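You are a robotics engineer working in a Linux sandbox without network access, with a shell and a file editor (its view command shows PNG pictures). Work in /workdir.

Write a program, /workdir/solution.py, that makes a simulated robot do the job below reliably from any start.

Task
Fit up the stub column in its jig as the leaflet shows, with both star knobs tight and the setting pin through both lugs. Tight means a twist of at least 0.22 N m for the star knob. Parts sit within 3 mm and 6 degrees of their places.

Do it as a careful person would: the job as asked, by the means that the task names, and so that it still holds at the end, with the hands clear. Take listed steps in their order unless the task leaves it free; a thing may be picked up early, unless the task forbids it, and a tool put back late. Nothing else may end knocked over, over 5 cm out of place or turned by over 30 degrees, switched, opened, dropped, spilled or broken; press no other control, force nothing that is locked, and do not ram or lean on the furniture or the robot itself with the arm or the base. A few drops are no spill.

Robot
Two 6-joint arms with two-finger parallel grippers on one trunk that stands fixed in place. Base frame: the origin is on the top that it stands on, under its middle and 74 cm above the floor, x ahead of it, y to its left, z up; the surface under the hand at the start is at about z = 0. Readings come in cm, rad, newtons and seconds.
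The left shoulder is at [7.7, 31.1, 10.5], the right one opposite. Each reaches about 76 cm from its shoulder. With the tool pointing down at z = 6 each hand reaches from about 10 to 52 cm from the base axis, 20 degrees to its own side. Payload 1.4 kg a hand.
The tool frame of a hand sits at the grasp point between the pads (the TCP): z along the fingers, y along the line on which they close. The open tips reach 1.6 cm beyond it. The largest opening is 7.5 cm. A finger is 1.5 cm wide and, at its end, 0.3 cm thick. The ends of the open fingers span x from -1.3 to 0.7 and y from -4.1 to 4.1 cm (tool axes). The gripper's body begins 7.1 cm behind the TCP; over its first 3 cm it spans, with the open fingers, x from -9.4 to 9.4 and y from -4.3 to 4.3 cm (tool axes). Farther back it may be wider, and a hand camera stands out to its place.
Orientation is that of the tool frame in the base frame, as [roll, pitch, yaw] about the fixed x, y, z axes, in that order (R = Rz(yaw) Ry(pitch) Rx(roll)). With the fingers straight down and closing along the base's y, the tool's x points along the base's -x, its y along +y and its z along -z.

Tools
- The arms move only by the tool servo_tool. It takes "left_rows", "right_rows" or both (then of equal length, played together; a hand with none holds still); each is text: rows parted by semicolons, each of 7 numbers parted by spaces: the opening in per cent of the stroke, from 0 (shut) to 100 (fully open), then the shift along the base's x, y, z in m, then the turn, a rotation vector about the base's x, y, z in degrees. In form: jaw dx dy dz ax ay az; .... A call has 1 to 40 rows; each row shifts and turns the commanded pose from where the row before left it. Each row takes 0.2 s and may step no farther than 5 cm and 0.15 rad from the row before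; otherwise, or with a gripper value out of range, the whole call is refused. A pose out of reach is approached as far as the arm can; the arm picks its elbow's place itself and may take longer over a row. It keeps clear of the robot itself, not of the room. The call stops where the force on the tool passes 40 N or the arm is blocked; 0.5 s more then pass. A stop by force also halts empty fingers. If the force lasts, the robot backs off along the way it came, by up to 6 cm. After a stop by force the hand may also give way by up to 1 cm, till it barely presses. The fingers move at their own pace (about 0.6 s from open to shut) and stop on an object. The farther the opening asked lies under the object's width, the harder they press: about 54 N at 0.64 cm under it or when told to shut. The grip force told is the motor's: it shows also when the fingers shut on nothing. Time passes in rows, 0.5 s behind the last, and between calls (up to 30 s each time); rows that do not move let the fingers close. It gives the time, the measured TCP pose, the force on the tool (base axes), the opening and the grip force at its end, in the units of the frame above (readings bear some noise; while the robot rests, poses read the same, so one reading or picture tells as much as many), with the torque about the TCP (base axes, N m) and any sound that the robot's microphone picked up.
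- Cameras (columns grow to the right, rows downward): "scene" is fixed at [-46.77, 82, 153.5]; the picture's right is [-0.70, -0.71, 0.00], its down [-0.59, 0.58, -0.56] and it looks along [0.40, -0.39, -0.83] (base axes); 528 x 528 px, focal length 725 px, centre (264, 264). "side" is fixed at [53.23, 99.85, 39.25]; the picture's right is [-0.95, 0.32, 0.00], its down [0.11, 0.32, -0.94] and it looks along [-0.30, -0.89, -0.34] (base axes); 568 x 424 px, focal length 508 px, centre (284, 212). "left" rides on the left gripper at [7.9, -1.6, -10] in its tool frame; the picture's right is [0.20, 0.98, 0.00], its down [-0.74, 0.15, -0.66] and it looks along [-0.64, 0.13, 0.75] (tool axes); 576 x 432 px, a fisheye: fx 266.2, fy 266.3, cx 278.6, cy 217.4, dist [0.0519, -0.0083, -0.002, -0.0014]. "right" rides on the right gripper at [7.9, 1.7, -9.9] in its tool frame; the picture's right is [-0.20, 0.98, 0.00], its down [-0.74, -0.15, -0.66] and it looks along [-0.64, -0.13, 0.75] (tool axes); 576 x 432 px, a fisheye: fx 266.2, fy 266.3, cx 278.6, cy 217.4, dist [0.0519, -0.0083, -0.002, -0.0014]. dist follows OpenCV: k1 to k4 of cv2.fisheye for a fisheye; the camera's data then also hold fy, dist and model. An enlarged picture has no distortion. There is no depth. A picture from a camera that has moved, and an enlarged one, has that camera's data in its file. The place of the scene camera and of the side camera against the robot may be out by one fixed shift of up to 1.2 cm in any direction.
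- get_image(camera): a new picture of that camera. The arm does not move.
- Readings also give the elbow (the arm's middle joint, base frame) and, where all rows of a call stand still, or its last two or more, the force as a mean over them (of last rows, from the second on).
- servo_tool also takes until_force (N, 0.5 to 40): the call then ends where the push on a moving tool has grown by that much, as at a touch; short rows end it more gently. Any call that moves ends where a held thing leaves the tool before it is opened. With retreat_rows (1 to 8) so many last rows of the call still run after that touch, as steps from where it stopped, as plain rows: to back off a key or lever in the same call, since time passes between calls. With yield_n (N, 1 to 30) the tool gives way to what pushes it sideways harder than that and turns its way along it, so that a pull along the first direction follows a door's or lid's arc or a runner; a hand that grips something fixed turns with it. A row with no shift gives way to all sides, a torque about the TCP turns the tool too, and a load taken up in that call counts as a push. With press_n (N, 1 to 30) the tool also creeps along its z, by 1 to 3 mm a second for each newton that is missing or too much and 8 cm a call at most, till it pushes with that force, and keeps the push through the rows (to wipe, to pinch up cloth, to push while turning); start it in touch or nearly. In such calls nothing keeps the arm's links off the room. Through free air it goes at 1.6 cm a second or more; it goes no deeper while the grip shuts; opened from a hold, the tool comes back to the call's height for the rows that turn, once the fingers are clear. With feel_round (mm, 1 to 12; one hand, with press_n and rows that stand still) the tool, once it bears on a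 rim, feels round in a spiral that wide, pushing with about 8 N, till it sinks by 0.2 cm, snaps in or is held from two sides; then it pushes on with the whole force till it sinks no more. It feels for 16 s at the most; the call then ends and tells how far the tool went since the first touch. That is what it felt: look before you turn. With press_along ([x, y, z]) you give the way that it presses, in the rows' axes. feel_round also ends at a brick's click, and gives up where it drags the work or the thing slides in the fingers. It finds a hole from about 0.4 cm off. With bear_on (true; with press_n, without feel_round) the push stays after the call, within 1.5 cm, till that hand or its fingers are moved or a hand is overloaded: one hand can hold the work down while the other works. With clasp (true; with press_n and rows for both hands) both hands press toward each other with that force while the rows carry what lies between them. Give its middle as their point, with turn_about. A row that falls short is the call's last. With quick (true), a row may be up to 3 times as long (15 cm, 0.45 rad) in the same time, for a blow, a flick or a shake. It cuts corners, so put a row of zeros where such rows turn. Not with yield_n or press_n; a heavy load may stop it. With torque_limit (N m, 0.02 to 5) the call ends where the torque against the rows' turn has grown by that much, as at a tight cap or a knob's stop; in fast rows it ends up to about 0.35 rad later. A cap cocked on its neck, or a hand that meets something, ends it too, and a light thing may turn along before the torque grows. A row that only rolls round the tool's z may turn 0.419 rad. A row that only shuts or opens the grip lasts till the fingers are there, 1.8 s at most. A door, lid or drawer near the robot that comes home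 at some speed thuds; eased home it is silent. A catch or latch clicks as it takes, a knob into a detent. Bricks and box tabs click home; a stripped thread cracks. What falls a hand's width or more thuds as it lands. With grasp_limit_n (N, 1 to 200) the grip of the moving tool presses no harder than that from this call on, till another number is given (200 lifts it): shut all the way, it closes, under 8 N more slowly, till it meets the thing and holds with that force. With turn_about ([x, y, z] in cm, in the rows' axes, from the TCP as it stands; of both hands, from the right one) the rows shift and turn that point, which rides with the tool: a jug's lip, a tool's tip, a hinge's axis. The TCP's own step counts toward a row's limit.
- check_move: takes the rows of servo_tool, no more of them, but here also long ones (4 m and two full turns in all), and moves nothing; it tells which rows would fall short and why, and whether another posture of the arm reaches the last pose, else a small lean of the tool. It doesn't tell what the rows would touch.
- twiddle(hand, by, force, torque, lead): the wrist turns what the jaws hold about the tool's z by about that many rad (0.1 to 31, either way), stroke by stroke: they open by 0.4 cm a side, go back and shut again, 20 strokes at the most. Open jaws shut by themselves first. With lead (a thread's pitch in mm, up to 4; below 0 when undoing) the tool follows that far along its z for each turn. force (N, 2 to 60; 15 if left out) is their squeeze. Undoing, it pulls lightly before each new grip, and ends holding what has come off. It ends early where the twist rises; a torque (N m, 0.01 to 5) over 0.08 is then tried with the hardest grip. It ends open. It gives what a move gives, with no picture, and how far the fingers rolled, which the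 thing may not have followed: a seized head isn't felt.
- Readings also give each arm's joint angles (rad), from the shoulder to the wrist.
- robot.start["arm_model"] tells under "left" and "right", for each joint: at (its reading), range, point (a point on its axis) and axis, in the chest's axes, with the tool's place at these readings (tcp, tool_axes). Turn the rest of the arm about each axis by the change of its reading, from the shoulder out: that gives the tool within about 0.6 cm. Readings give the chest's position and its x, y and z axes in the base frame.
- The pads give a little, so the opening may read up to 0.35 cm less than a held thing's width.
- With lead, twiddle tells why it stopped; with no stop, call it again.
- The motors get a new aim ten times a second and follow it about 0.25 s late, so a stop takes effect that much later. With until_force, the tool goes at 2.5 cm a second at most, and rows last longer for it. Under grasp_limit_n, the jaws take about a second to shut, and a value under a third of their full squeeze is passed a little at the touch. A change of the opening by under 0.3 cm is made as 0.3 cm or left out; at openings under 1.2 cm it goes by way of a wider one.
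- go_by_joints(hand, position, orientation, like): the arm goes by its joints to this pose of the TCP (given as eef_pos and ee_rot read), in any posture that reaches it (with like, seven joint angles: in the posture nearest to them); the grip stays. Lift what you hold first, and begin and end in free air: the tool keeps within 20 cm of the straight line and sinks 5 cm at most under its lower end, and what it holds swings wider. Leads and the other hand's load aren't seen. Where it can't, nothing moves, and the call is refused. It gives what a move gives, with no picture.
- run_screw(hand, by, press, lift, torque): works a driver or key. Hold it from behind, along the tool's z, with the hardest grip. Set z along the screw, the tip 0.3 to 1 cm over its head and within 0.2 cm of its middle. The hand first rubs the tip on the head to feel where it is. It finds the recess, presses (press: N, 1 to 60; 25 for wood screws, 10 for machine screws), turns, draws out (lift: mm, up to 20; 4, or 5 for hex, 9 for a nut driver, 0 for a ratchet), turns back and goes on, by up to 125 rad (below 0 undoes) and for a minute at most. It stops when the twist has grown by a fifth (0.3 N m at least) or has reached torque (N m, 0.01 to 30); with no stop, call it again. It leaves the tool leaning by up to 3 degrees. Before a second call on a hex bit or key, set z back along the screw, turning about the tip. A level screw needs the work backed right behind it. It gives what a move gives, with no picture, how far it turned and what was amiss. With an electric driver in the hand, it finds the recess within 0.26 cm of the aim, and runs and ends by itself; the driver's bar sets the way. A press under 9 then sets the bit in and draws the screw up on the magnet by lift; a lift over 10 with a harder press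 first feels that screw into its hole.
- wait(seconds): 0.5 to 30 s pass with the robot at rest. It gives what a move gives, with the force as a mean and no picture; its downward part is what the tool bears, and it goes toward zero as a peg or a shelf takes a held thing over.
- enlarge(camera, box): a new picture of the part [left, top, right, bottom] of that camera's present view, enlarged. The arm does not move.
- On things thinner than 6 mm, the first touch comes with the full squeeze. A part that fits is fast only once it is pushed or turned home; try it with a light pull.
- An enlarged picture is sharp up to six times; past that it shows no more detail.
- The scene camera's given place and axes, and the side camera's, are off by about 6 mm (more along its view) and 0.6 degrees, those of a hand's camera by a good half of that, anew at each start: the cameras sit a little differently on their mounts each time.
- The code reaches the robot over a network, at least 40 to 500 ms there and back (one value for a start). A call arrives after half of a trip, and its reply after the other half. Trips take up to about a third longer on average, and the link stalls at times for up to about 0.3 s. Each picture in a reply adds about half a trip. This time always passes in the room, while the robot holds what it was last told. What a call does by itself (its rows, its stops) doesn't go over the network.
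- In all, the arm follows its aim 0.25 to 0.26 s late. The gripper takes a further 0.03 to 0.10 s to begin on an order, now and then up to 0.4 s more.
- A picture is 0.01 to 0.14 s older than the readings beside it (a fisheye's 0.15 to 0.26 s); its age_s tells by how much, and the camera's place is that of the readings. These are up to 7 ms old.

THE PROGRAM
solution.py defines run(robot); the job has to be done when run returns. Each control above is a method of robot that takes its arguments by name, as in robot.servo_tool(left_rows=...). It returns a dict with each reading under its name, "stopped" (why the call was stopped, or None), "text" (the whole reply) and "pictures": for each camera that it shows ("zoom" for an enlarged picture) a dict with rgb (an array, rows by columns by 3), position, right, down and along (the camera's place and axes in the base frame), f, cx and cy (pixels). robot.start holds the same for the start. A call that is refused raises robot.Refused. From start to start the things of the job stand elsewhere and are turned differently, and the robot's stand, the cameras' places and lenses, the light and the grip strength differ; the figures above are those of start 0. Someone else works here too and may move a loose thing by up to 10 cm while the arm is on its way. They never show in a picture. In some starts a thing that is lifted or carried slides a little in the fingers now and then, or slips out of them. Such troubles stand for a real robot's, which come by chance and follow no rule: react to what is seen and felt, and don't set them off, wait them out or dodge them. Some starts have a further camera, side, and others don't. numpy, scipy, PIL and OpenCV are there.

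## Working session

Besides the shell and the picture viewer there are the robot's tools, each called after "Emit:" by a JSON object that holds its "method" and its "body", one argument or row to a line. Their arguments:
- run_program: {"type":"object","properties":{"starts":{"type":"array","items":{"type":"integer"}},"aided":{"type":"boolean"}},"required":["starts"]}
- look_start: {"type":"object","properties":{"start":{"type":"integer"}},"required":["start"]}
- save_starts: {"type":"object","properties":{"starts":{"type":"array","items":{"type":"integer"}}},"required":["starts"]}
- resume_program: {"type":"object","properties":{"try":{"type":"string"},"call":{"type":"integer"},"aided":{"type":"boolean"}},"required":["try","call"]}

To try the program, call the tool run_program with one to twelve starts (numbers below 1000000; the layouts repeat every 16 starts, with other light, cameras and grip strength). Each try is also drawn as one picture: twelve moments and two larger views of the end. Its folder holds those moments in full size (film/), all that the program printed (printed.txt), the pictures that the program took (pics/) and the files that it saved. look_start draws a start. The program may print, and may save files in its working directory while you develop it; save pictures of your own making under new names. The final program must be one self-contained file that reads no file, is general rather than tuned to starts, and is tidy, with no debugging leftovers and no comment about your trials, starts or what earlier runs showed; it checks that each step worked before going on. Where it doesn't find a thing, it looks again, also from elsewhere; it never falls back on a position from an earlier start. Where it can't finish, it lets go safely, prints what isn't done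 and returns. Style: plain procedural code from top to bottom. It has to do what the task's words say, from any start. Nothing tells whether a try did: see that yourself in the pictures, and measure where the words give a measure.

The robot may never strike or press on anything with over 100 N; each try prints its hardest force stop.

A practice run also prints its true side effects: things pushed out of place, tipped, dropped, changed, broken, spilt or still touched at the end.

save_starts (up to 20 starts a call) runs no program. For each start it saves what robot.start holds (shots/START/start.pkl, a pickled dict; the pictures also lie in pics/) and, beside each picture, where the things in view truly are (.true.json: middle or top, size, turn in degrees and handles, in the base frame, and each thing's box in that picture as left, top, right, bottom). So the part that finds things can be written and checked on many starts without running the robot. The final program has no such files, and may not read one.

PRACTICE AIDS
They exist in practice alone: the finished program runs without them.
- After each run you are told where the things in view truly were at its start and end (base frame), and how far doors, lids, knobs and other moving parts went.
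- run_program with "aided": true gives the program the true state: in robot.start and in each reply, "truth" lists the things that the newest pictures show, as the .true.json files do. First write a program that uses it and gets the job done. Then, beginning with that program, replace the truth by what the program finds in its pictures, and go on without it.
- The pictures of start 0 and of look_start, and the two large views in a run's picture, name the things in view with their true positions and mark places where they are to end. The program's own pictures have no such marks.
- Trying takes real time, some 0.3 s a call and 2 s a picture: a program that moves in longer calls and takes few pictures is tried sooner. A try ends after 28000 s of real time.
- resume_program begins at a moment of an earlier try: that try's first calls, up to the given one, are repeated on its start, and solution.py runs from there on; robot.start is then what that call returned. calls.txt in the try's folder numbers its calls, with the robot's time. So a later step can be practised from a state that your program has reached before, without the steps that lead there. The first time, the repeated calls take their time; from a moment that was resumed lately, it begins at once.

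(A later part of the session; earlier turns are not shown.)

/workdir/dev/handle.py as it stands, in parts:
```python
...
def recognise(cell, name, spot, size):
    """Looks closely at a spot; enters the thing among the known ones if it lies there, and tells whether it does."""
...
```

```bash
cd /workdir/dev; cat > D <<'E'
#!/bin/bash
# D run: drop log
grep "^DROP\|^SPOTS\|^RECOG\|^TROUBLE\|^PICK\|^DONE\|^MEET\|^GIVEUP\|^STOP\|^REFUSED\|^SLID\|^DRAG" -A0 /workdir/runs/$1/log.txt | grep -v "^--" | tail -${2:-200} | cut -c1-${3:-130}
E
chmod +x D; for s in 200 201; do echo == $s; ./D 035_start$s 200 120; done
```

```text
== 200
PICK sole left lean 0 cost 1.97 t 160.6
DONE sole t 231.8
PICK strap 1 left lean 0 cost 2.29 t 231.8
DROP strap 1 0.96 [36.87 26.3   8.04] t 282.5
TROUBLE dropped None 
SPOTS [42.  25.  32.4 35.  34.8 25.4 42.  19. ]
RECOGNISE 18 strap 1 [42.  25.   1.2] [0.46, 0.31, 0.31, 0.32, 0.29, 0.46, 0.33, 0.34, 0.43, 0.26] 0.46 [[-0.01 -1.   -0
RECOGNISE 22 strap 1 [32.4 35.   1.2] [0.57, 0.58, 0.51, 0.62, 0.46, 0.62, 0.29, 0.52, 0.67, 0.49] 0.58 [[-0.05 -0.99 -0
RECOGNISE 26 strap 1 [34.8 25.4  1.2] [0.46, 0.45, 0.45, 0.36, 0.47, 0.49, 0.43, 0.4, 0.46, 0.56] 0.49 [[ 0.01  1.    0.
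RECOGNISE 30 strap 1 [42.  19.   1.2] [0.24, 0.5, 0.26, 0.19, 0.2, 0.28, 0.19, 0.21, 0.3, 0.27] 0.5 [[ 0.99  0.   -0.14]
SPOTS [31.2 35.4 37.2 35.  34.4 25.4 42.  31.8]
RECOGNISE 35 strap 1 [31.2 35.4  1.2] [0.59, 0.76, 0.67, 0.6, 0.56, 0.56, 0.6, 0.57, 0.82, 0.37] 0.82 [[ 0.05  1.    0. 
RECOGNISE 39 strap 1 [37.2 35.   1.2] [0.52, 0.5, 0.62, 0.63, 0.33, 0.5, 0.22, 0.63, 0.35, 0.45] 0.63 [[ 0.05  0.99  0.1
GIVEUP strap 1 Traceback (most recent call last):
PICK strap 2 left lean 12 cost 2.43 t 423.5
DROP strap 2 0.11 [42.08 61.63  9.1 ] t 458.9
TROUBLE dropped None 
SPOTS [43.2 58.6 45.6 46.6 38.4 46.2 44.4 53. ]
RECOGNISE 49 strap 2 [43.2 58.6  1.2] [0.89, 0.89, 0.89, 0.88, 0.9, 0.88, 0.9, 0.88, 0.56, 0.89] 0.9 [[-0.03 -0.    1.  
PICK strap 2 left lean 0 cost 2.55 t 491.8
DONE strap 2 t 595.2
PICK knob 1 left lean 12 cost 5.17 t 595.2
DROP knob 1 0.72 [32.95  4.52  8.78] t 637.7
TROUBLE dropped None 
SPOTS [33.2  4.6 31.6  0.2 28.8  6.2 36.4  0.2]
RECOGNISE 75 knob 1 [33.2  4.6  1.2] [0.57, 0.77, 0.6, 0.72, 0.78, 0.78, 0.77, 0.61, 0.54, 0.57] 0.78 [[-0.02  0.04  1. 
PICK knob 1 left lean 0 cost 2.89 t 670.9
DONE knob 1 t 739.4
PICK knob 2 right lean 12 cost 5.88 t 739.4
DROP knob 2 0.54 [38.16  0.01  8.62] t 791.6
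TROUBLE dropped None 
SPOTS [37.2 -0.2 32.4 -0.6 29.6  5.4 42.   0.6]
RECOGNISE 95 knob 2 [37.2 -0.2  1.2] [0.18, 0.19, 0.16, 0.16, 0.18, 0.17, 0.18, 0.12, 0.11, 0.09] 0.19 [[-0.04 -1.   -0.
RECOGNISE 97 knob 2 [32.4 -0.6  1.2] [0.18, 0.17, 0.17, 0.13, 0.13, 0.16, 0.09, 0.16, 0.16, 0.16] 0.18 [[-0.01 -1.   -0.
RECOGNISE 99 knob 2 [29.6  5.4  1.2] [0.19, 0.3, 0.18, 0.15, 0.2, 0.2, 0.09, 0.05, 0.11, 0.35] 0.35 [[ 0.01  1.    0.1 ]
RECOGNISE 101 knob 2 [42.   0.6  1.2] [0.45, 0.51, 0.49, 0.68, 0.78, 0.51, 0.77, 0.59, 0.51, 0.52] 0.78 [[ 0.02  0.03  1
PICK knob 2 left lean 12 cost 5.26 t 856.5
DONE knob 2 t 922.7
PICK post left lean 15 cost 1.77 t 933.1
DROP post 0.24 [25.85 43.52  7.75] t 966.4
TROUBLE dropped None 
SPOTS [22.  41.  29.6 44.6 28.8 36.6 14.4 38.6]
RECOGNISE 123 post [22.  41.   1.2] [0.54, 0.58, 0.52, 0.23, 0.59, 0.52, 0.27, 0.32, 0.47, 0.25] 0.58 [[ 1.   -0.07 -0.0
RECOGNISE 125 post [29.6 44.6  1.2] [0.1, 0.21, 0.37, 0.32, 0.4, 0.35, 0.25, 0.32, 0.37, 0.35] 0.37 [[-0.99  0.05 -0.1 ]
RECOGNISE 127 post [28.8 36.6  1.2] [0.31, 0.41, 0.38, 0.34, 0.46, 0.52, 0.33, 0.31, 0.29, 0.22] 0.52 [[-1.    0.05 -0.0
RECOGNISE 131 post [14.4 38.6  1.2] [0.54, 0.45, 0.57, 0.67, 0.73, 0.36, 0.53, 0.43, 0.67, 0.58] 0.73 [[-1.    0.09  0.0
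SPOTS [15.2 38.2 12.8 45.8 20.8 43.8 22.8 35.8]
RECOGNISE 134 post [15.2 38.2  1.2] [0.63, 0.64, 0.72, 0.36, 0.66, 0.42, 0.65, 0.44, 0.32, 0.14] 0.72 [[-1.    0.1   0. 
RECOGNISE 138 post [12.8 45.8  1.2] [0.47, 0.34, 0.18, 0.45, 0.46, 0.26, 0.41, 0.44, 0.39, 0.33] 0.47 [[-0.99  0.1   0.0
PICK post left lean 45 cost 5.97 t 1151.2
TROUBLE the post cannot be taken that way None 
PICK post left lean 60 cost 5.06 t 1166.7
TROUBLE the left hand does not get to the post None 
PICK post left lean 70 cost 6.27 t 1198.1
TROUBLE the left hand does not get to the post None 
PICK post left lean 78 cost 8.14 t 1253.6
TROUBLE the left hand does not get to the post None 
PICK post left lean 76 cost 9.11 t 1283.5
TROUBLE the left hand does not get to the post None 
PICK post left lean 60 cost 9.61 t 1313.9
TROUBLE the left hand does not get to the post None 
PICK post left lean 70 cost 11.34 t 1344.2
TROUBLE the left hand does not get to the post None 
PICK post left lean 60 cost 11.6 t 1403.3
TROUBLE the left hand does not get to the post None 
PICK post left lean 78 cost 13.12 t 1435.3
TROUBLE the left hand does not get to the post None 
PICK post left lean 70 cost 13.39 t 1468.5
TROUBLE the left hand does not get to the post None 
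PICK post left lean 76 cost 13.76 t 1521.7
TROUBLE the left hand does not get to the post None 
PICK post left lean 60 cost 14.04 t 1557.1
TROUBLE the left hand does not get to the post None 
PICK post left lean 78 cost 15.12 t 1591.9
TROUBLE the left hand does not get to the post None 
PICK post left lean 70 cost 15.78 t 1633.7
TROUBLE the left hand does not get to the post None 
PICK post left lean 76 cost 15.98 t 1686.7
TROUBLE the left hand does not get to the post None 
GIVEUP post Traceback (most recent call last):
== 201
PICK sole left lean 0 cost 2.1 t 163.2
DROP sole 0.88 [35.84 19.53  8.84] t 226.9
TROUBLE dropped None 
SPOTS [33.2 36.2 34.4 13.  42.4 42.6 28.  22.2]
RECOGNISE 8 sole [33.2 36.2  1.2] [0.24, 0.25, 0.26, 0.26, 0.24, 0.22, 0.24, 0.24, 0.25, 0.24] 0.26 [[ 0.17 -0.39  0.9 ]
RECOGNISE 10 sole [34.4 13.   1.2] [0.13, 0.15, 0.14, 0.12, 0.18, 0.15, 0.09, 0.12, 0.17, 0.12] 0.18 [[ 0.02  0.01  1.  
RECOGNISE 12 sole [42.4 42.6  1.2] [0.18, 0.14, 0.12, 0.23, 0.11, 0.13, 0.13, 0.14, 0.15, 0.12] 0.23 [[-0.15 -0.1   0.98
RECOGNISE 14 sole [28.  22.2  1.2] [0.33, 0.16, 0.17, 0.11, 0.25, 0.17, 0.13, 0.13, 0.14, 0.51] 0.51 [[ 0.85  0.15  0.5 
SPOTS [32.  17.  20.8 17.8 25.2  7.4 26.8 27.4]
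RECOGNISE 19 sole [32.  17.   1.2] [0.78, 0.4, 0.16, 0.78, 0.15, 0.79, 0.15, 0.13, 0.15, 0.19] 0.79 [[ 0.1  -0.27  0.96]
RECOGNISE 21 sole [20.8 17.8  1.2] [0.16, 0.14, 0.1, 0.1, 0.16, 0.09, 0.17, 0.09, 0.1, 0.1] 0.17 [[ 0.81  0.25  0.53]
RECOGNISE 23 sole [25.2  7.4  1.2] [0.03, 0.06, 0.05, 0.05, 0.05, 0.05, 0.07, 0.05, 0.11, 0.05] 0.11 [[ 0.13 -0.02  0.99
RECOGNISE 25 sole [26.8 27.4  1.2] [0.22, 0.24, 0.26, 0.24, 0.27, 0.24, 0.2, 0.57, 0.26, 0.55] 0.57 [[ 0.22 -0.64  0.74]
PICK sole right lean 20 cost 4.99 t 432.0
TROUBLE the sole is not where it was None 
SPOTS [35.2 18.2 28.8 27.4 44.4 24.6 45.2 13. ]
RECOGNISE 33 sole [35.2 18.2  1.2] [0.81, 0.8, 0.81, 0.82, 0.81, 0.81, 0.81, 0.8, 0.81, 0.8] 0.82 [[ 0.09 -0.27  0.96]
RECOGNISE 35 sole [28.8 27.4  1.2] [0.12, 0.11, 0.12, 0.09, 0.12, 0.12, 0.1, 0.1, 0.09, 0.13] 0.13 [[ 0.24  0.26  0.94]
RECOGNISE 37 sole [44.4 24.6  1.2] [0.12, 0.13, 0.19, 0.12, 0.12, 0.18, 0.21, 0.13, 0.2, 0.2] 0.21 [[-0.52  0.24  0.82]
RECOGNISE 39 sole [45.2 13.   1.2] [0.21, 0.21, 0.22, 0.22, 0.2, 0.2, 0.18, 0.21, 0.2, 0.11] 0.22 [[-0.71 -0.07  0.7 ]
SPOTS [29.2 21.  28.  32.2 18.8 25.4 21.2 13. ]
RECOGNISE 42 sole [29.2 21.   1.2] [0.17, 0.18, 0.16, 0.18, 0.17, 0.17, 0.16, 0.23, 0.23, 0.15] 0.23 [[ 0.65  0.07  0.75
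RECOGNISE 44 sole [28.  32.2  1.2] [0.03, 0.17, 0.1, 0.12, 0.06, 0.07, 0.12, 0.24, 0.07, 0.23] 0.24 [[-0.11  0.88  0.45]
RECOGNISE 46 sole [18.8 25.4  1.2] [0.11, 0.13, 0.11, 0.13, 0.15, 0.11, 0.14, 0.16, 0.16, 0.13] 0.16 [[ 0.02 -0.01  1.  
RECOGNISE 48 sole [21.2 13.   1.2] [0.1, 0.08, 0.15, 0.07, 0.15, 0.14, 0.14, 0.13, 0.15, 0.14] 0.15 [[-0.67 -0.31  0.67]
SPOTS [36.8 37.4 42.  47.4 27.6 31.  30.4 46.6]
RECOGNISE 51 sole [36.8 37.4  1.2] [0.16, 0.13, 0.14, 0.14, 0.14, 0.16, 0.18, 0.13, 0.18, 0.21] 0.21 [[ 0.07 -0.34  0.94
RECOGNISE 53 sole [42.  47.4  1.2] [0.16, 0.12, 0.11, 0.1, 0.12, 0.13, 0.13, 0.14, 0.13, 0.16] 0.16 [[-0.12  0.77  0.63]
RECOGNISE 55 sole [27.6 31.   1.2] [0.17, 0.13, 0.13, 0.1, 0.19, 0.09, 0.09, 0.12, 0.12, 0.13] 0.19 [[-0.12  0.6   0.79]
RECOGNISE 57 sole [30.4 46.6  1.2] [0.14, 0.16, 0.18, 0.22, 0.17, 0.14, 0.18, 0.14, 0.22, 0.19] 0.22 [[-0.21  0.24  0.95
SPOTS [36.8 15.8 42.   5.8 27.6 22.2 48.  15.4]
RECOGNISE 60 sole [36.8 15.8  1.2] [0.41, 0.25, 0.19, 0.2, 0.19, 0.32, 0.35, 0.18, 0.23, 0.25] 0.41 [[-0.03 -0.3   0.95]
RECOGNISE 62 sole [42.   5.8  1.2] [0.09, 0.16, 0.14, 0.09, 0.15, 0.14, 0.13, 0.14, 0.14, 0.14] 0.16 [[ 0.27 -0.3   0.92
RECOGNISE 64 sole [27.6 22.2  1.2] [0.13, 0.14, 0.13, 0.13, 0.15, 0.13, 0.15, 0.14, 0.15, 0.14] 0.15 [[-0.19 -0.22  0.96
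RECOGNISE 66 sole [48.  15.4  1.2] [0.31, 0.44, 0.43, 0.53, 0.65, 0.28, 0.31, 0.58, 0.26, 0.32] 0.65 [[ 0.8  -0.02  0.6 
GIVEUP sole Traceback (most recent call last):
```

```bash
cd /workdir/dev
for s in 198 194; do echo == $s; ./D 035_start$s 200 400 | sed -E 's/\[[0-9., ]+\] ([0-9.]+) \[\[.*/\1/' | grep -v "^SPOTS\|dropped None" | cut -c1-100 | uniq; done; ./S 035_start200:18 22 26 35 39 w34 123 131 138
```

```text
== 198
PICK sole left lean 0 cost 2.44 t 137.9
DONE sole t 212.9
PICK strap 1 left lean 12 cost 2.9 t 212.9
DROP strap 1 0.55 [46.79 19.92 20.54] t 262.4
RECOGNISE 18 strap 1 [46.8 19.4  1.2] 0.9
PICK strap 1 left lean 24 cost 2.87 t 290.7
DONE strap 1 t 349.6
PICK strap 2 left lean 24 cost 4.91 t 349.6
DONE strap 2 t 397.0
PICK knob 1 left lean 12 cost 5.88 t 397.0
DROP knob 1 0.13 [46.13  4.59  2.64] t 429.5
PICK knob 1 left lean 0 cost 4.82 t 440.4
DONE knob 1 t 519.2
PICK knob 2 right lean 0 cost 3.06 t 519.2
DROP knob 2 0.17 [ 44.8  -18.18   5.13] t 563.4
PICK knob 2 right lean 12 cost 4.88 t 573.7
DONE knob 2 t 638.3
PICK post left lean 30 cost 1.86 t 656.8
DONE post t 745.7
PICK gusset 1 right lean 0 cost 10.82 t 745.7
DROP gusset 1 0.48 [ 17.27 -11.55  12.04] t 790.2
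RECOGNISE 97 gusset 1 [19.6 -1.8  1.2] 0.72
RECOGNISE 101 gusset 1 [ 24.8 -10.6   1.2] 0.39
RECOGNISE 103 gusset 1 [ 21.6 -15.4   1.2] 0.51
RECOGNISE 107 gusset 1 [ 28.8 -28.6   1.2] 0.79
RECOGNISE 112 gusset 1 [18.8 -1.8  1.2] 0.73
RECOGNISE 116 gusset 1 [ 6.4 -2.2  1.2] 0.58
RECOGNISE 120 gusset 1 [ 2.4 -6.6  1.2] 0.6
RECOGNISE 122 gusset 1 [20.4  3.8  1.2] 0.8
RECOGNISE 127 gusset 1 [21.6  5.4  1.2] 0.57
RECOGNISE 131 gusset 1 [6.8 1.  1.2] 0.46
RECOGNISE 135 gusset 1 [21.2 11.4  1.2] 0.12
RECOGNISE 138 gusset 1 [ 19.2 -26.2   1.2] 0.66
GIVEUP gusset 1 Traceback (most recent call last):
PICK gusset 4 right lean 45 cost 7.1 t 1050.9
DROP gusset 4 0.47 [ 29.12 -25.22   9.6 ] t 1091.2
RECOGNISE 148 gusset 4 [ 33.2 -24.2   1.2] 0.78
PICK gusset 4 right lean 15 cost 3.3 t 1120.3
MEET right 6.45 469 45 [ 1.21 -0.07  2.3  -0.25 -0.2  -0.27] [-0.3  -0.3   2.18  0.72 -0.67  0.17]
DONE gusset 4 t 1232.7
PICK gusset 3 right lean -12 cost 8.44 t 1232.7
DONE gusset 3 t 1293.4
PICK gusset 3 right lean 45 cost 2.96 t 1293.4
DONE gusset 3 t 1387.6
GIVEUP gusset 2 Traceback (most recent call last):
PICK head left lean 12 cost 3.69 t 1387.6
DROP head 0.51 [41.43 16.28 18.6 ] t 1438.3
RECOGNISE 199 head [44.8 12.6  1.2] 0.27
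RECOGNISE 201 head [34.4  7.8  1.2] 0.11
RECOGNISE 203 head [33.6 23.8  1.2] 0.28
RECOGNISE 205 head [52.  14.6  1.2] 0.68
RECOGNISE 208 head [44.8 14.2  1.2] 0.74
RECOGNISE 210 head [41.2 24.2  1.2] 0.38
RECOGNISE 212 head [20.   0.2  1.2] 0.24
RECOGNISE 214 head [33.6  8.2  1.2] 0.07
RECOGNISE 217 head [44.4 26.2  1.2] 0.33
RECOGNISE 219 head [46.  16.6  1.2] 0.3
RECOGNISE 221 head [36.8 26.2  1.2] 0.38
RECOGNISE 223 head [37.6 33.8  1.2] 0.28
RECOGNISE 226 head [35.6  2.6  1.2] 0.16
RECOGNISE 228 head [45.2 11.   1.2] 0.29
RECOGNISE 230 head [43.2  3.8  1.2] 0.21
RECOGNISE 232 head [42.4 -3.8  1.2] 0.19
RECOGNISE 235 head [50.  13.8  1.2] 0.73
PICK head left lean 15 cost 10.36 t 1654.0
DONE head t 1732.3
PICK lug 1 right lean 45 cost 3.85 t 1732.3
DROP lug 1 0.27 [ 27.   -12.1   11.34] t 1767.4
RECOGNISE 256 lug 1 [ 32.4 -11.    1.2] 0.73
RECOGNISE 260 lug 1 [27.2 -9.8  1.2] 0.4
RECOGNISE 264 lug 1 [29.6 -5.   1.2] 0.29
RECOGNISE 266 lug 1 [ 28.8 -16.2   1.2] 0.64
RECOGNISE 271 lug 1 [19.6 -2.6  1.2] 0.85
RECOGNISE 275 lug 1 [ 30.8 -11.    1.2] 0.82
RECOGNISE 279 lug 1 [ 25.2 -10.6   1.2] 0.33
RECOGNISE 281 lug 1 [ 36.  -12.2   1.2] 0.7
RECOGNISE 286 lug 1 [20.  -0.2  1.2] 0.7
RECOGNISE 290 lug 1 [34.   0.6  1.2] 0.21
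RECOGNISE 292 lug 1 [29.6 -3.   1.2] 0.27
RECOGNISE 294 lug 1 [ 6.8 -0.6  1.2] 0.58
RECOGNISE 299 lug 1 [ 28.8 -21.8   1.2] 0.42
RECOGNISE 303 lug 1 [ 33.2 -28.6   1.2] 0.56
RECOGNISE 307 lug 1 [ 28.  -29.8   1.2] 0.68
RECOGNISE 311 lug 1 [ 19.2 -25.8   1.2] 0.24
RECOGNISE 314 lug 1 [ 40.4 -10.2   1.2] 0.4
RECOGNISE 318 lug 1 [34.   0.6  1.2] 0.08
RECOGNISE 321 lug 1 [19.2  0.6  1.2] 0.77
RECOGNISE 325 lug 1 [20.8  5.8  1.2] 0.57
RECOGNISE 329 lug 1 [6.8 1.  1.2] 0.49
GIVEUP lug 1 Traceback (most recent call last):
== 194
PICK sole left lean 0 cost 2.04 t 158.2
DROP sole 0.11 [33.99 52.14  8.77] t 217.1
PICK sole left lean 10 cost 3.14 t 231.9
DONE sole t 299.4
PICK strap 1 left lean 0 cost 2.26 t 299.4
DROP strap 1 0.43 [22.58 48.34  5.16] t 338.1
RECOGNISE 26 strap 1 [23.2 48.2  1.2] 0.87
PICK strap 1 left lean 12 cost 2.95 t 371.6
DONE strap 1 t 457.9
PICK strap 2 left lean 40 cost 13.46 t 457.9
DONE strap 2 t 580.4
PICK strap 2 left lean 0 cost 2.53 t 580.4
DONE strap 2 t 637.4
PICK knob 1 left lean 0 cost 3.33 t 637.4
DROP knob 1 0.58 [35.2  13.75  8.15] t 684.8
RECOGNISE 71 knob 1 [35.2 13.   1.2] 0.86
PICK knob 1 left lean 12 cost 4.61 t 716.2
DONE knob 1 t 773.7
PICK knob 2 right lean 44 cost 9.19 t 773.7
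DROP knob 2 0.61 [56.89  8.9  19.39] t 844.8
RECOGNISE 91 knob 2 [52.4 17.4  1.2] 0.41
RECOGNISE 95 knob 2 [42.   9.8  1.2] 0.15
RECOGNISE 97 knob 2 [40.8 -2.6  1.2] 0.41
RECOGNISE 101 knob 2 [42.8 14.6  1.2] 0.09
RECOGNISE 104 knob 2 [52.  17.8  1.2] 0.64
GIVEUP knob 2 Traceback (most recent call last):
PICK post left lean 15 cost 1.9 t 978.9
DROP post 0.87 [33.73 29.9   8.25] t 1024.6
RECOGNISE 116 post [24.4 33.4  1.2] 0.62
PICK post left lean 70 cost 11.39 t 1063.5
TROUBLE the left hand does not get to the post None 
PICK post left lean 78 cost 15.49 t 1110.8
TROUBLE the left hand does not get to the post None 
PICK post left lean 70 cost 15.65 t 1143.1
TROUBLE the left hand does not get to the post None 
PICK post left lean 76 cost 17.01 t 1181.2
TROUBLE the left hand does not get to the post None 
PICK post left lean 78 cost 17.4 t 1213.1
TROUBLE the left hand does not get to the post None 
PICK post left lean 70 cost 17.86 t 1244.9
TROUBLE the left hand does not get to the post None 
PICK post left lean 76 cost 19.13 t 1282.2
TROUBLE the left hand does not get to the post None 
PICK post left lean 60 cost 3.77 t 1314.8
STOP left stopped in row 27 (left hand): the force on the tool passed its limit at 40 N (the reading
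REFUSED row 1 steps farther than a row can; nothing moved
STOP left stopped in row 11 (left hand): the held thing left the tool; the commanded pose is now the
REFUSED row 1 steps farther than a row can; nothing moved
TROUBLE the left hand does not get to the post None 
RECOGNISE 168 post [19.6 33.8  1.2] 0.45
PICK post left lean 60 cost 8.61 t 1436.6
DONE post t 1533.2
PICK post left lean 30 cost 1.68 t 1533.2
SLID post [-0.03  0.01 -0.04 -0.36  4.11 -0.45]
SLID post [-0.14 -0.   -0.11  0.11  6.02  0.26]
TROUBLE the post did not go into its place None 
SLID post [ 0.12  0.01 -0.21  0.28  0.23  0.06]
SLID post [-0.11 -0.    0.16 -0.38  2.82 -0.21]
SLID post [ 0.09 -0.08 -0.03  1.66  0.5   1.73]
TROUBLE the post did not go into its place None 
SLID post [-0.13  0.1  -0.   -2.02  2.79 -2.03]
DONE post t 2128.3
PICK post left lean 45 cost 4.98 t 2128.3
TROUBLE the post cannot be taken that way None 
PICK post left lean 15 cost 7.25 t 2149.8
TROUBLE the post cannot be taken that way None 
PICK post right lean 70 cost 6.37 t 2174.0
SLID post [-0.31 -0.02  0.26  0.31  0.16 -0.12]
SLID post [ 0.28 -0.01 -0.23 -0.46  0.12 -0.19]
SLID post [-0.26  0.02  0.22  0.73 -0.34  0.26]
SLID post [ 0.47  0.   -0.37 -2.72 -0.59 -1.01]
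SLID post [-0.24 -0.01  0.22  1.6   2.    0.43]
SLID post [ 0.37 -0.07 -0.33  1.61 -4.29  1.07]
SLID post [-0.25  0.05  0.24 -1.08  2.68 -0.69]
TROUBLE the post did not go into its place None 
GIVEUP post Traceback (most recent call last):
```

View /tmp/a.png

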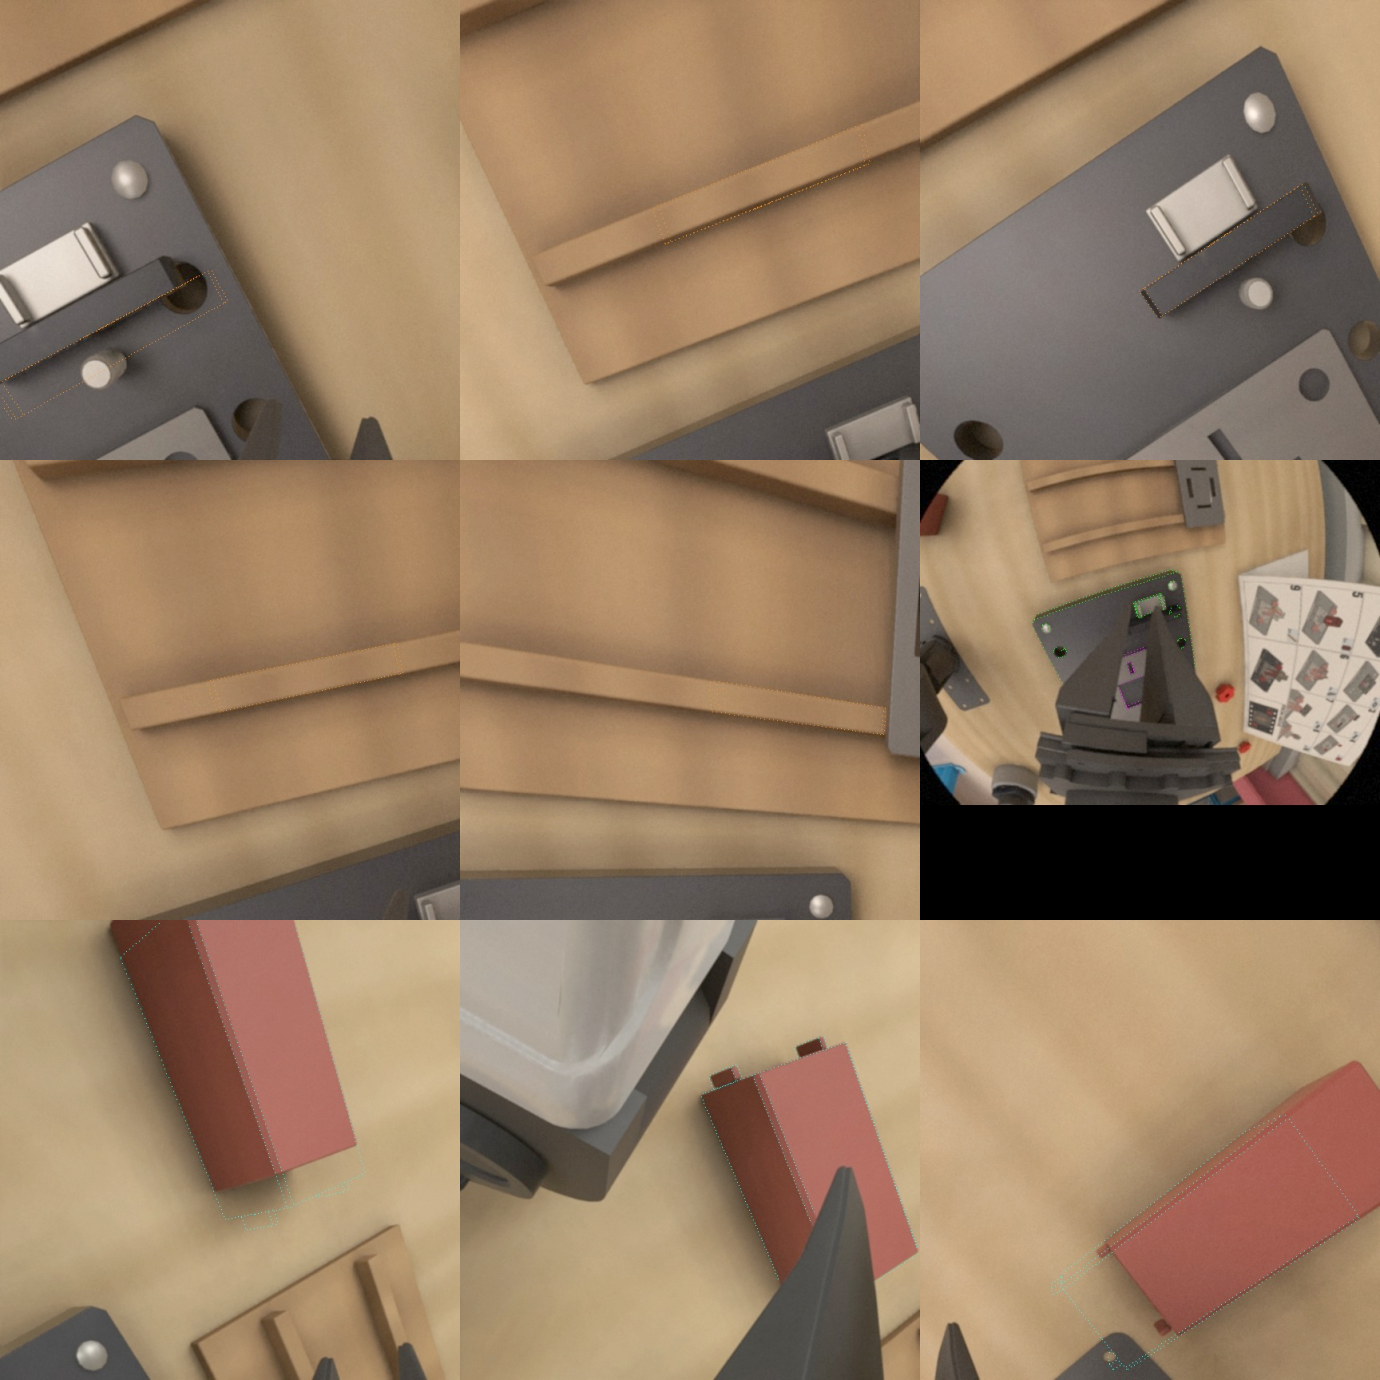

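```bash
cd /workdir/dev; grep -A5 "^RECOGNISE 26 \|^RECOGNISE 131" ../runs/035_start200/log.txt | grep "^look\|AGAIN\|tabs" | cut -c1-110;  grep -A6 "^RECOGNISE 97 \|^RECOGNISE 256\|^RECOGNISE 208" ../runs/035_start198/log.txt | grep "^look\|AGAIN" | cut -c1-110; grep -A6 "^RECOGNISE 19 \|^RECOGNISE 33" ../runs/035_start201/log.txt | grep "^look\|AGAIN" | cut -c1-110; ./S 035_start200:28 035_start198:97 99 208 235 256 258 035_start201:19 33
```

```text
AGAIN strap 1 strap 1 0.42 0.4 0.78 -0.16
look 27 strap 1 str1=0.42/52 hand [-0.01 -0.18 -0.02 -0.26  0.03 -0.16]
AGAIN strap 1 strap 1 0.34 0.39 -18.06 -2.18
AGAIN right jig 0.53 0.54 29.05 27.16
look 132 jig jigg=0.53/222 hand [-0.22 -0.03  0.   -0.6  -0.65  0.02]
AGAIN gusset 1 gusset 1 0.35 0.28 -2.04 -5.02
look 98 gusset 1 gus1=0.35/41 hand [-0.27 -0.19 -0.03 -0.35  0.38 -0.1 ]
AGAIN gusset 1 gusset 1 0.12 0.17 -82.99 -51.64
look 99 gusset 1 gus1=0.17/227 hand [-0.03 -0.06 -0.04 -0.23 -0.1   0.27]
look 100 jig jigg=0.80/151 hand [-0.11  0.16  0.07 -0.   -0.58  0.23]
look 209 jig jigg=0.75/243 hand [-0.15 -0.1   0.15  0.16 -0.39 -0.15]
look 211 jig jigg=0.69/317 hand [-0.08 -0.   -0.08  0.16 -0.36  0.07]
AGAIN lug 1 lug 1 0.18 0.23 -10.91 -6.97
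look 257 lug 1 lug1=0.23/41 hand [-0.    0.    0.03  0.05  0.05 -0.01]
AGAIN lug 1 lug 1 0.18 0.16 -61.85 -71.65
look 258 lug 1 lug1=0.18/284 hand [-0.29  0.01 -0.32 -0.24  0.13  0.12]
look 259 jig jigg=0.74/232 hand [-0.06 -0.05  0.08 -0.18 -0.32  0.04]
look 20 jig jigg=0.67/326 hand [ 0.02  0.04  0.14 -0.38 -0.18 -0.12]
look 22 jig jigg=0.71/232 hand [-0.1  -0.   -0.02 -0.2  -0.29 -0.12]
AGAIN right jig 0.55 0.55 40.19 35.07
look 34 jig jigg=0.55/276 hand [-0.03  0.2   0.32 -0.53 -0.11 -0.04]
```

View /tmp/a.png

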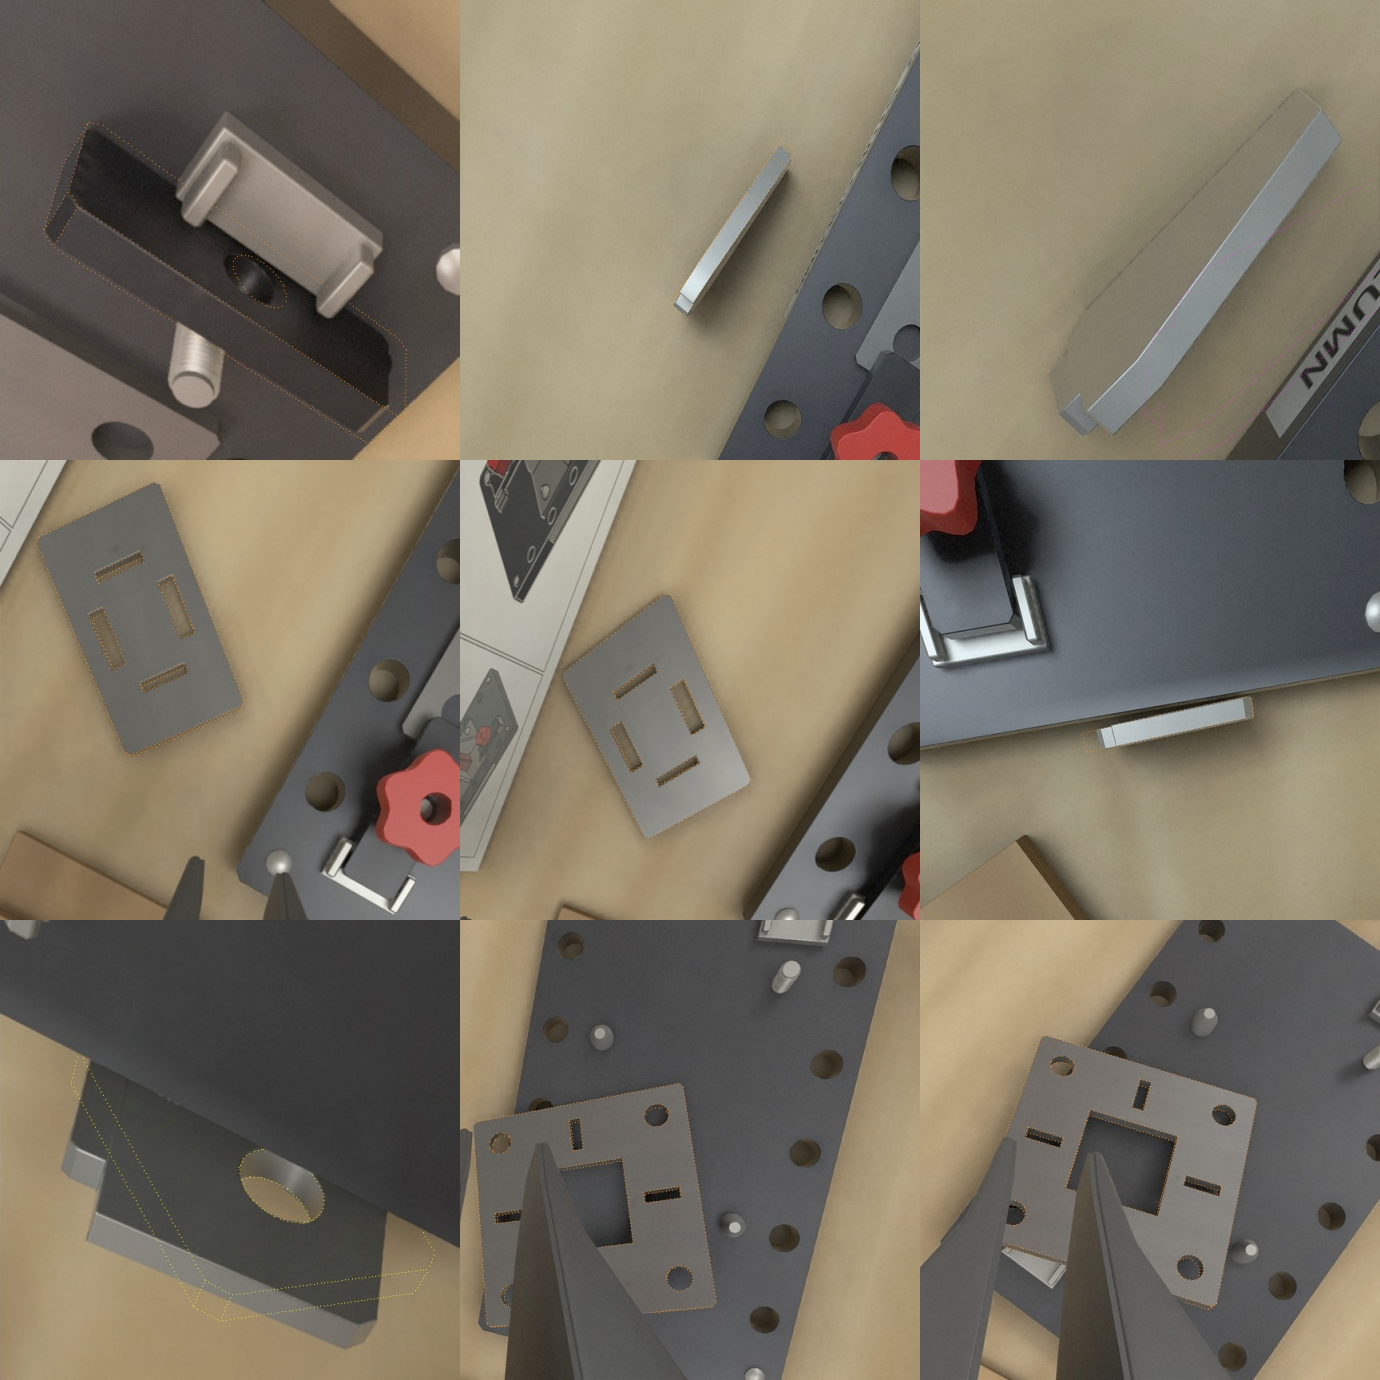

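```bash
cd /workdir; ls dev; wc -l dev/*.py
```

```text
A
D
G
L
S
__pycache__
arm.py
base.py
c_fit.py
c_model.py
dbg.py
devtools.py
drawb.py
drawl.py
drops.py
find.py
full.py
geo.py
handle.py
kin.py
m.py
m_fing.py
m_fing2.py
m_hold.py
m_jig.py
m_more.py
m_rest.py
m_sole.py
meas.py
parts.py
plan.py
rp.py
see.py
sub.py
t1.py
t2.py
t3.py
t4.py
t5.py
t6.py
track.py
why.py
   296 dev/arm.py
    55 dev/base.py
    21 dev/c_fit.py
    31 dev/c_model.py
     8 dev/dbg.py
    32 dev/devtools.py
    17 dev/drawb.py
    16 dev/drawl.py
    38 dev/drops.py
   214 dev/find.py
    13 dev/full.py
   213 dev/geo.py
   915 dev/handle.py
    66 dev/kin.py
    11 dev/m.py
    52 dev/m_fing.py
    71 dev/m_fing2.py
    30 dev/m_hold.py
    29 dev/m_jig.py
    42 dev/m_more.py
    18 dev/m_rest.py
    19 dev/m_sole.py
    87 dev/meas.py
   108 dev/parts.py
   270 dev/plan.py
    17 dev/rp.py
    95 dev/see.py
     2 dev/sub.py
    17 dev/t1.py
    20 dev/t2.py
    15 dev/t3.py
    39 dev/t4.py
     7 dev/t5.py
    15 dev/t6.py
   217 dev/track.py
    26 dev/why.py
  3142 total
```

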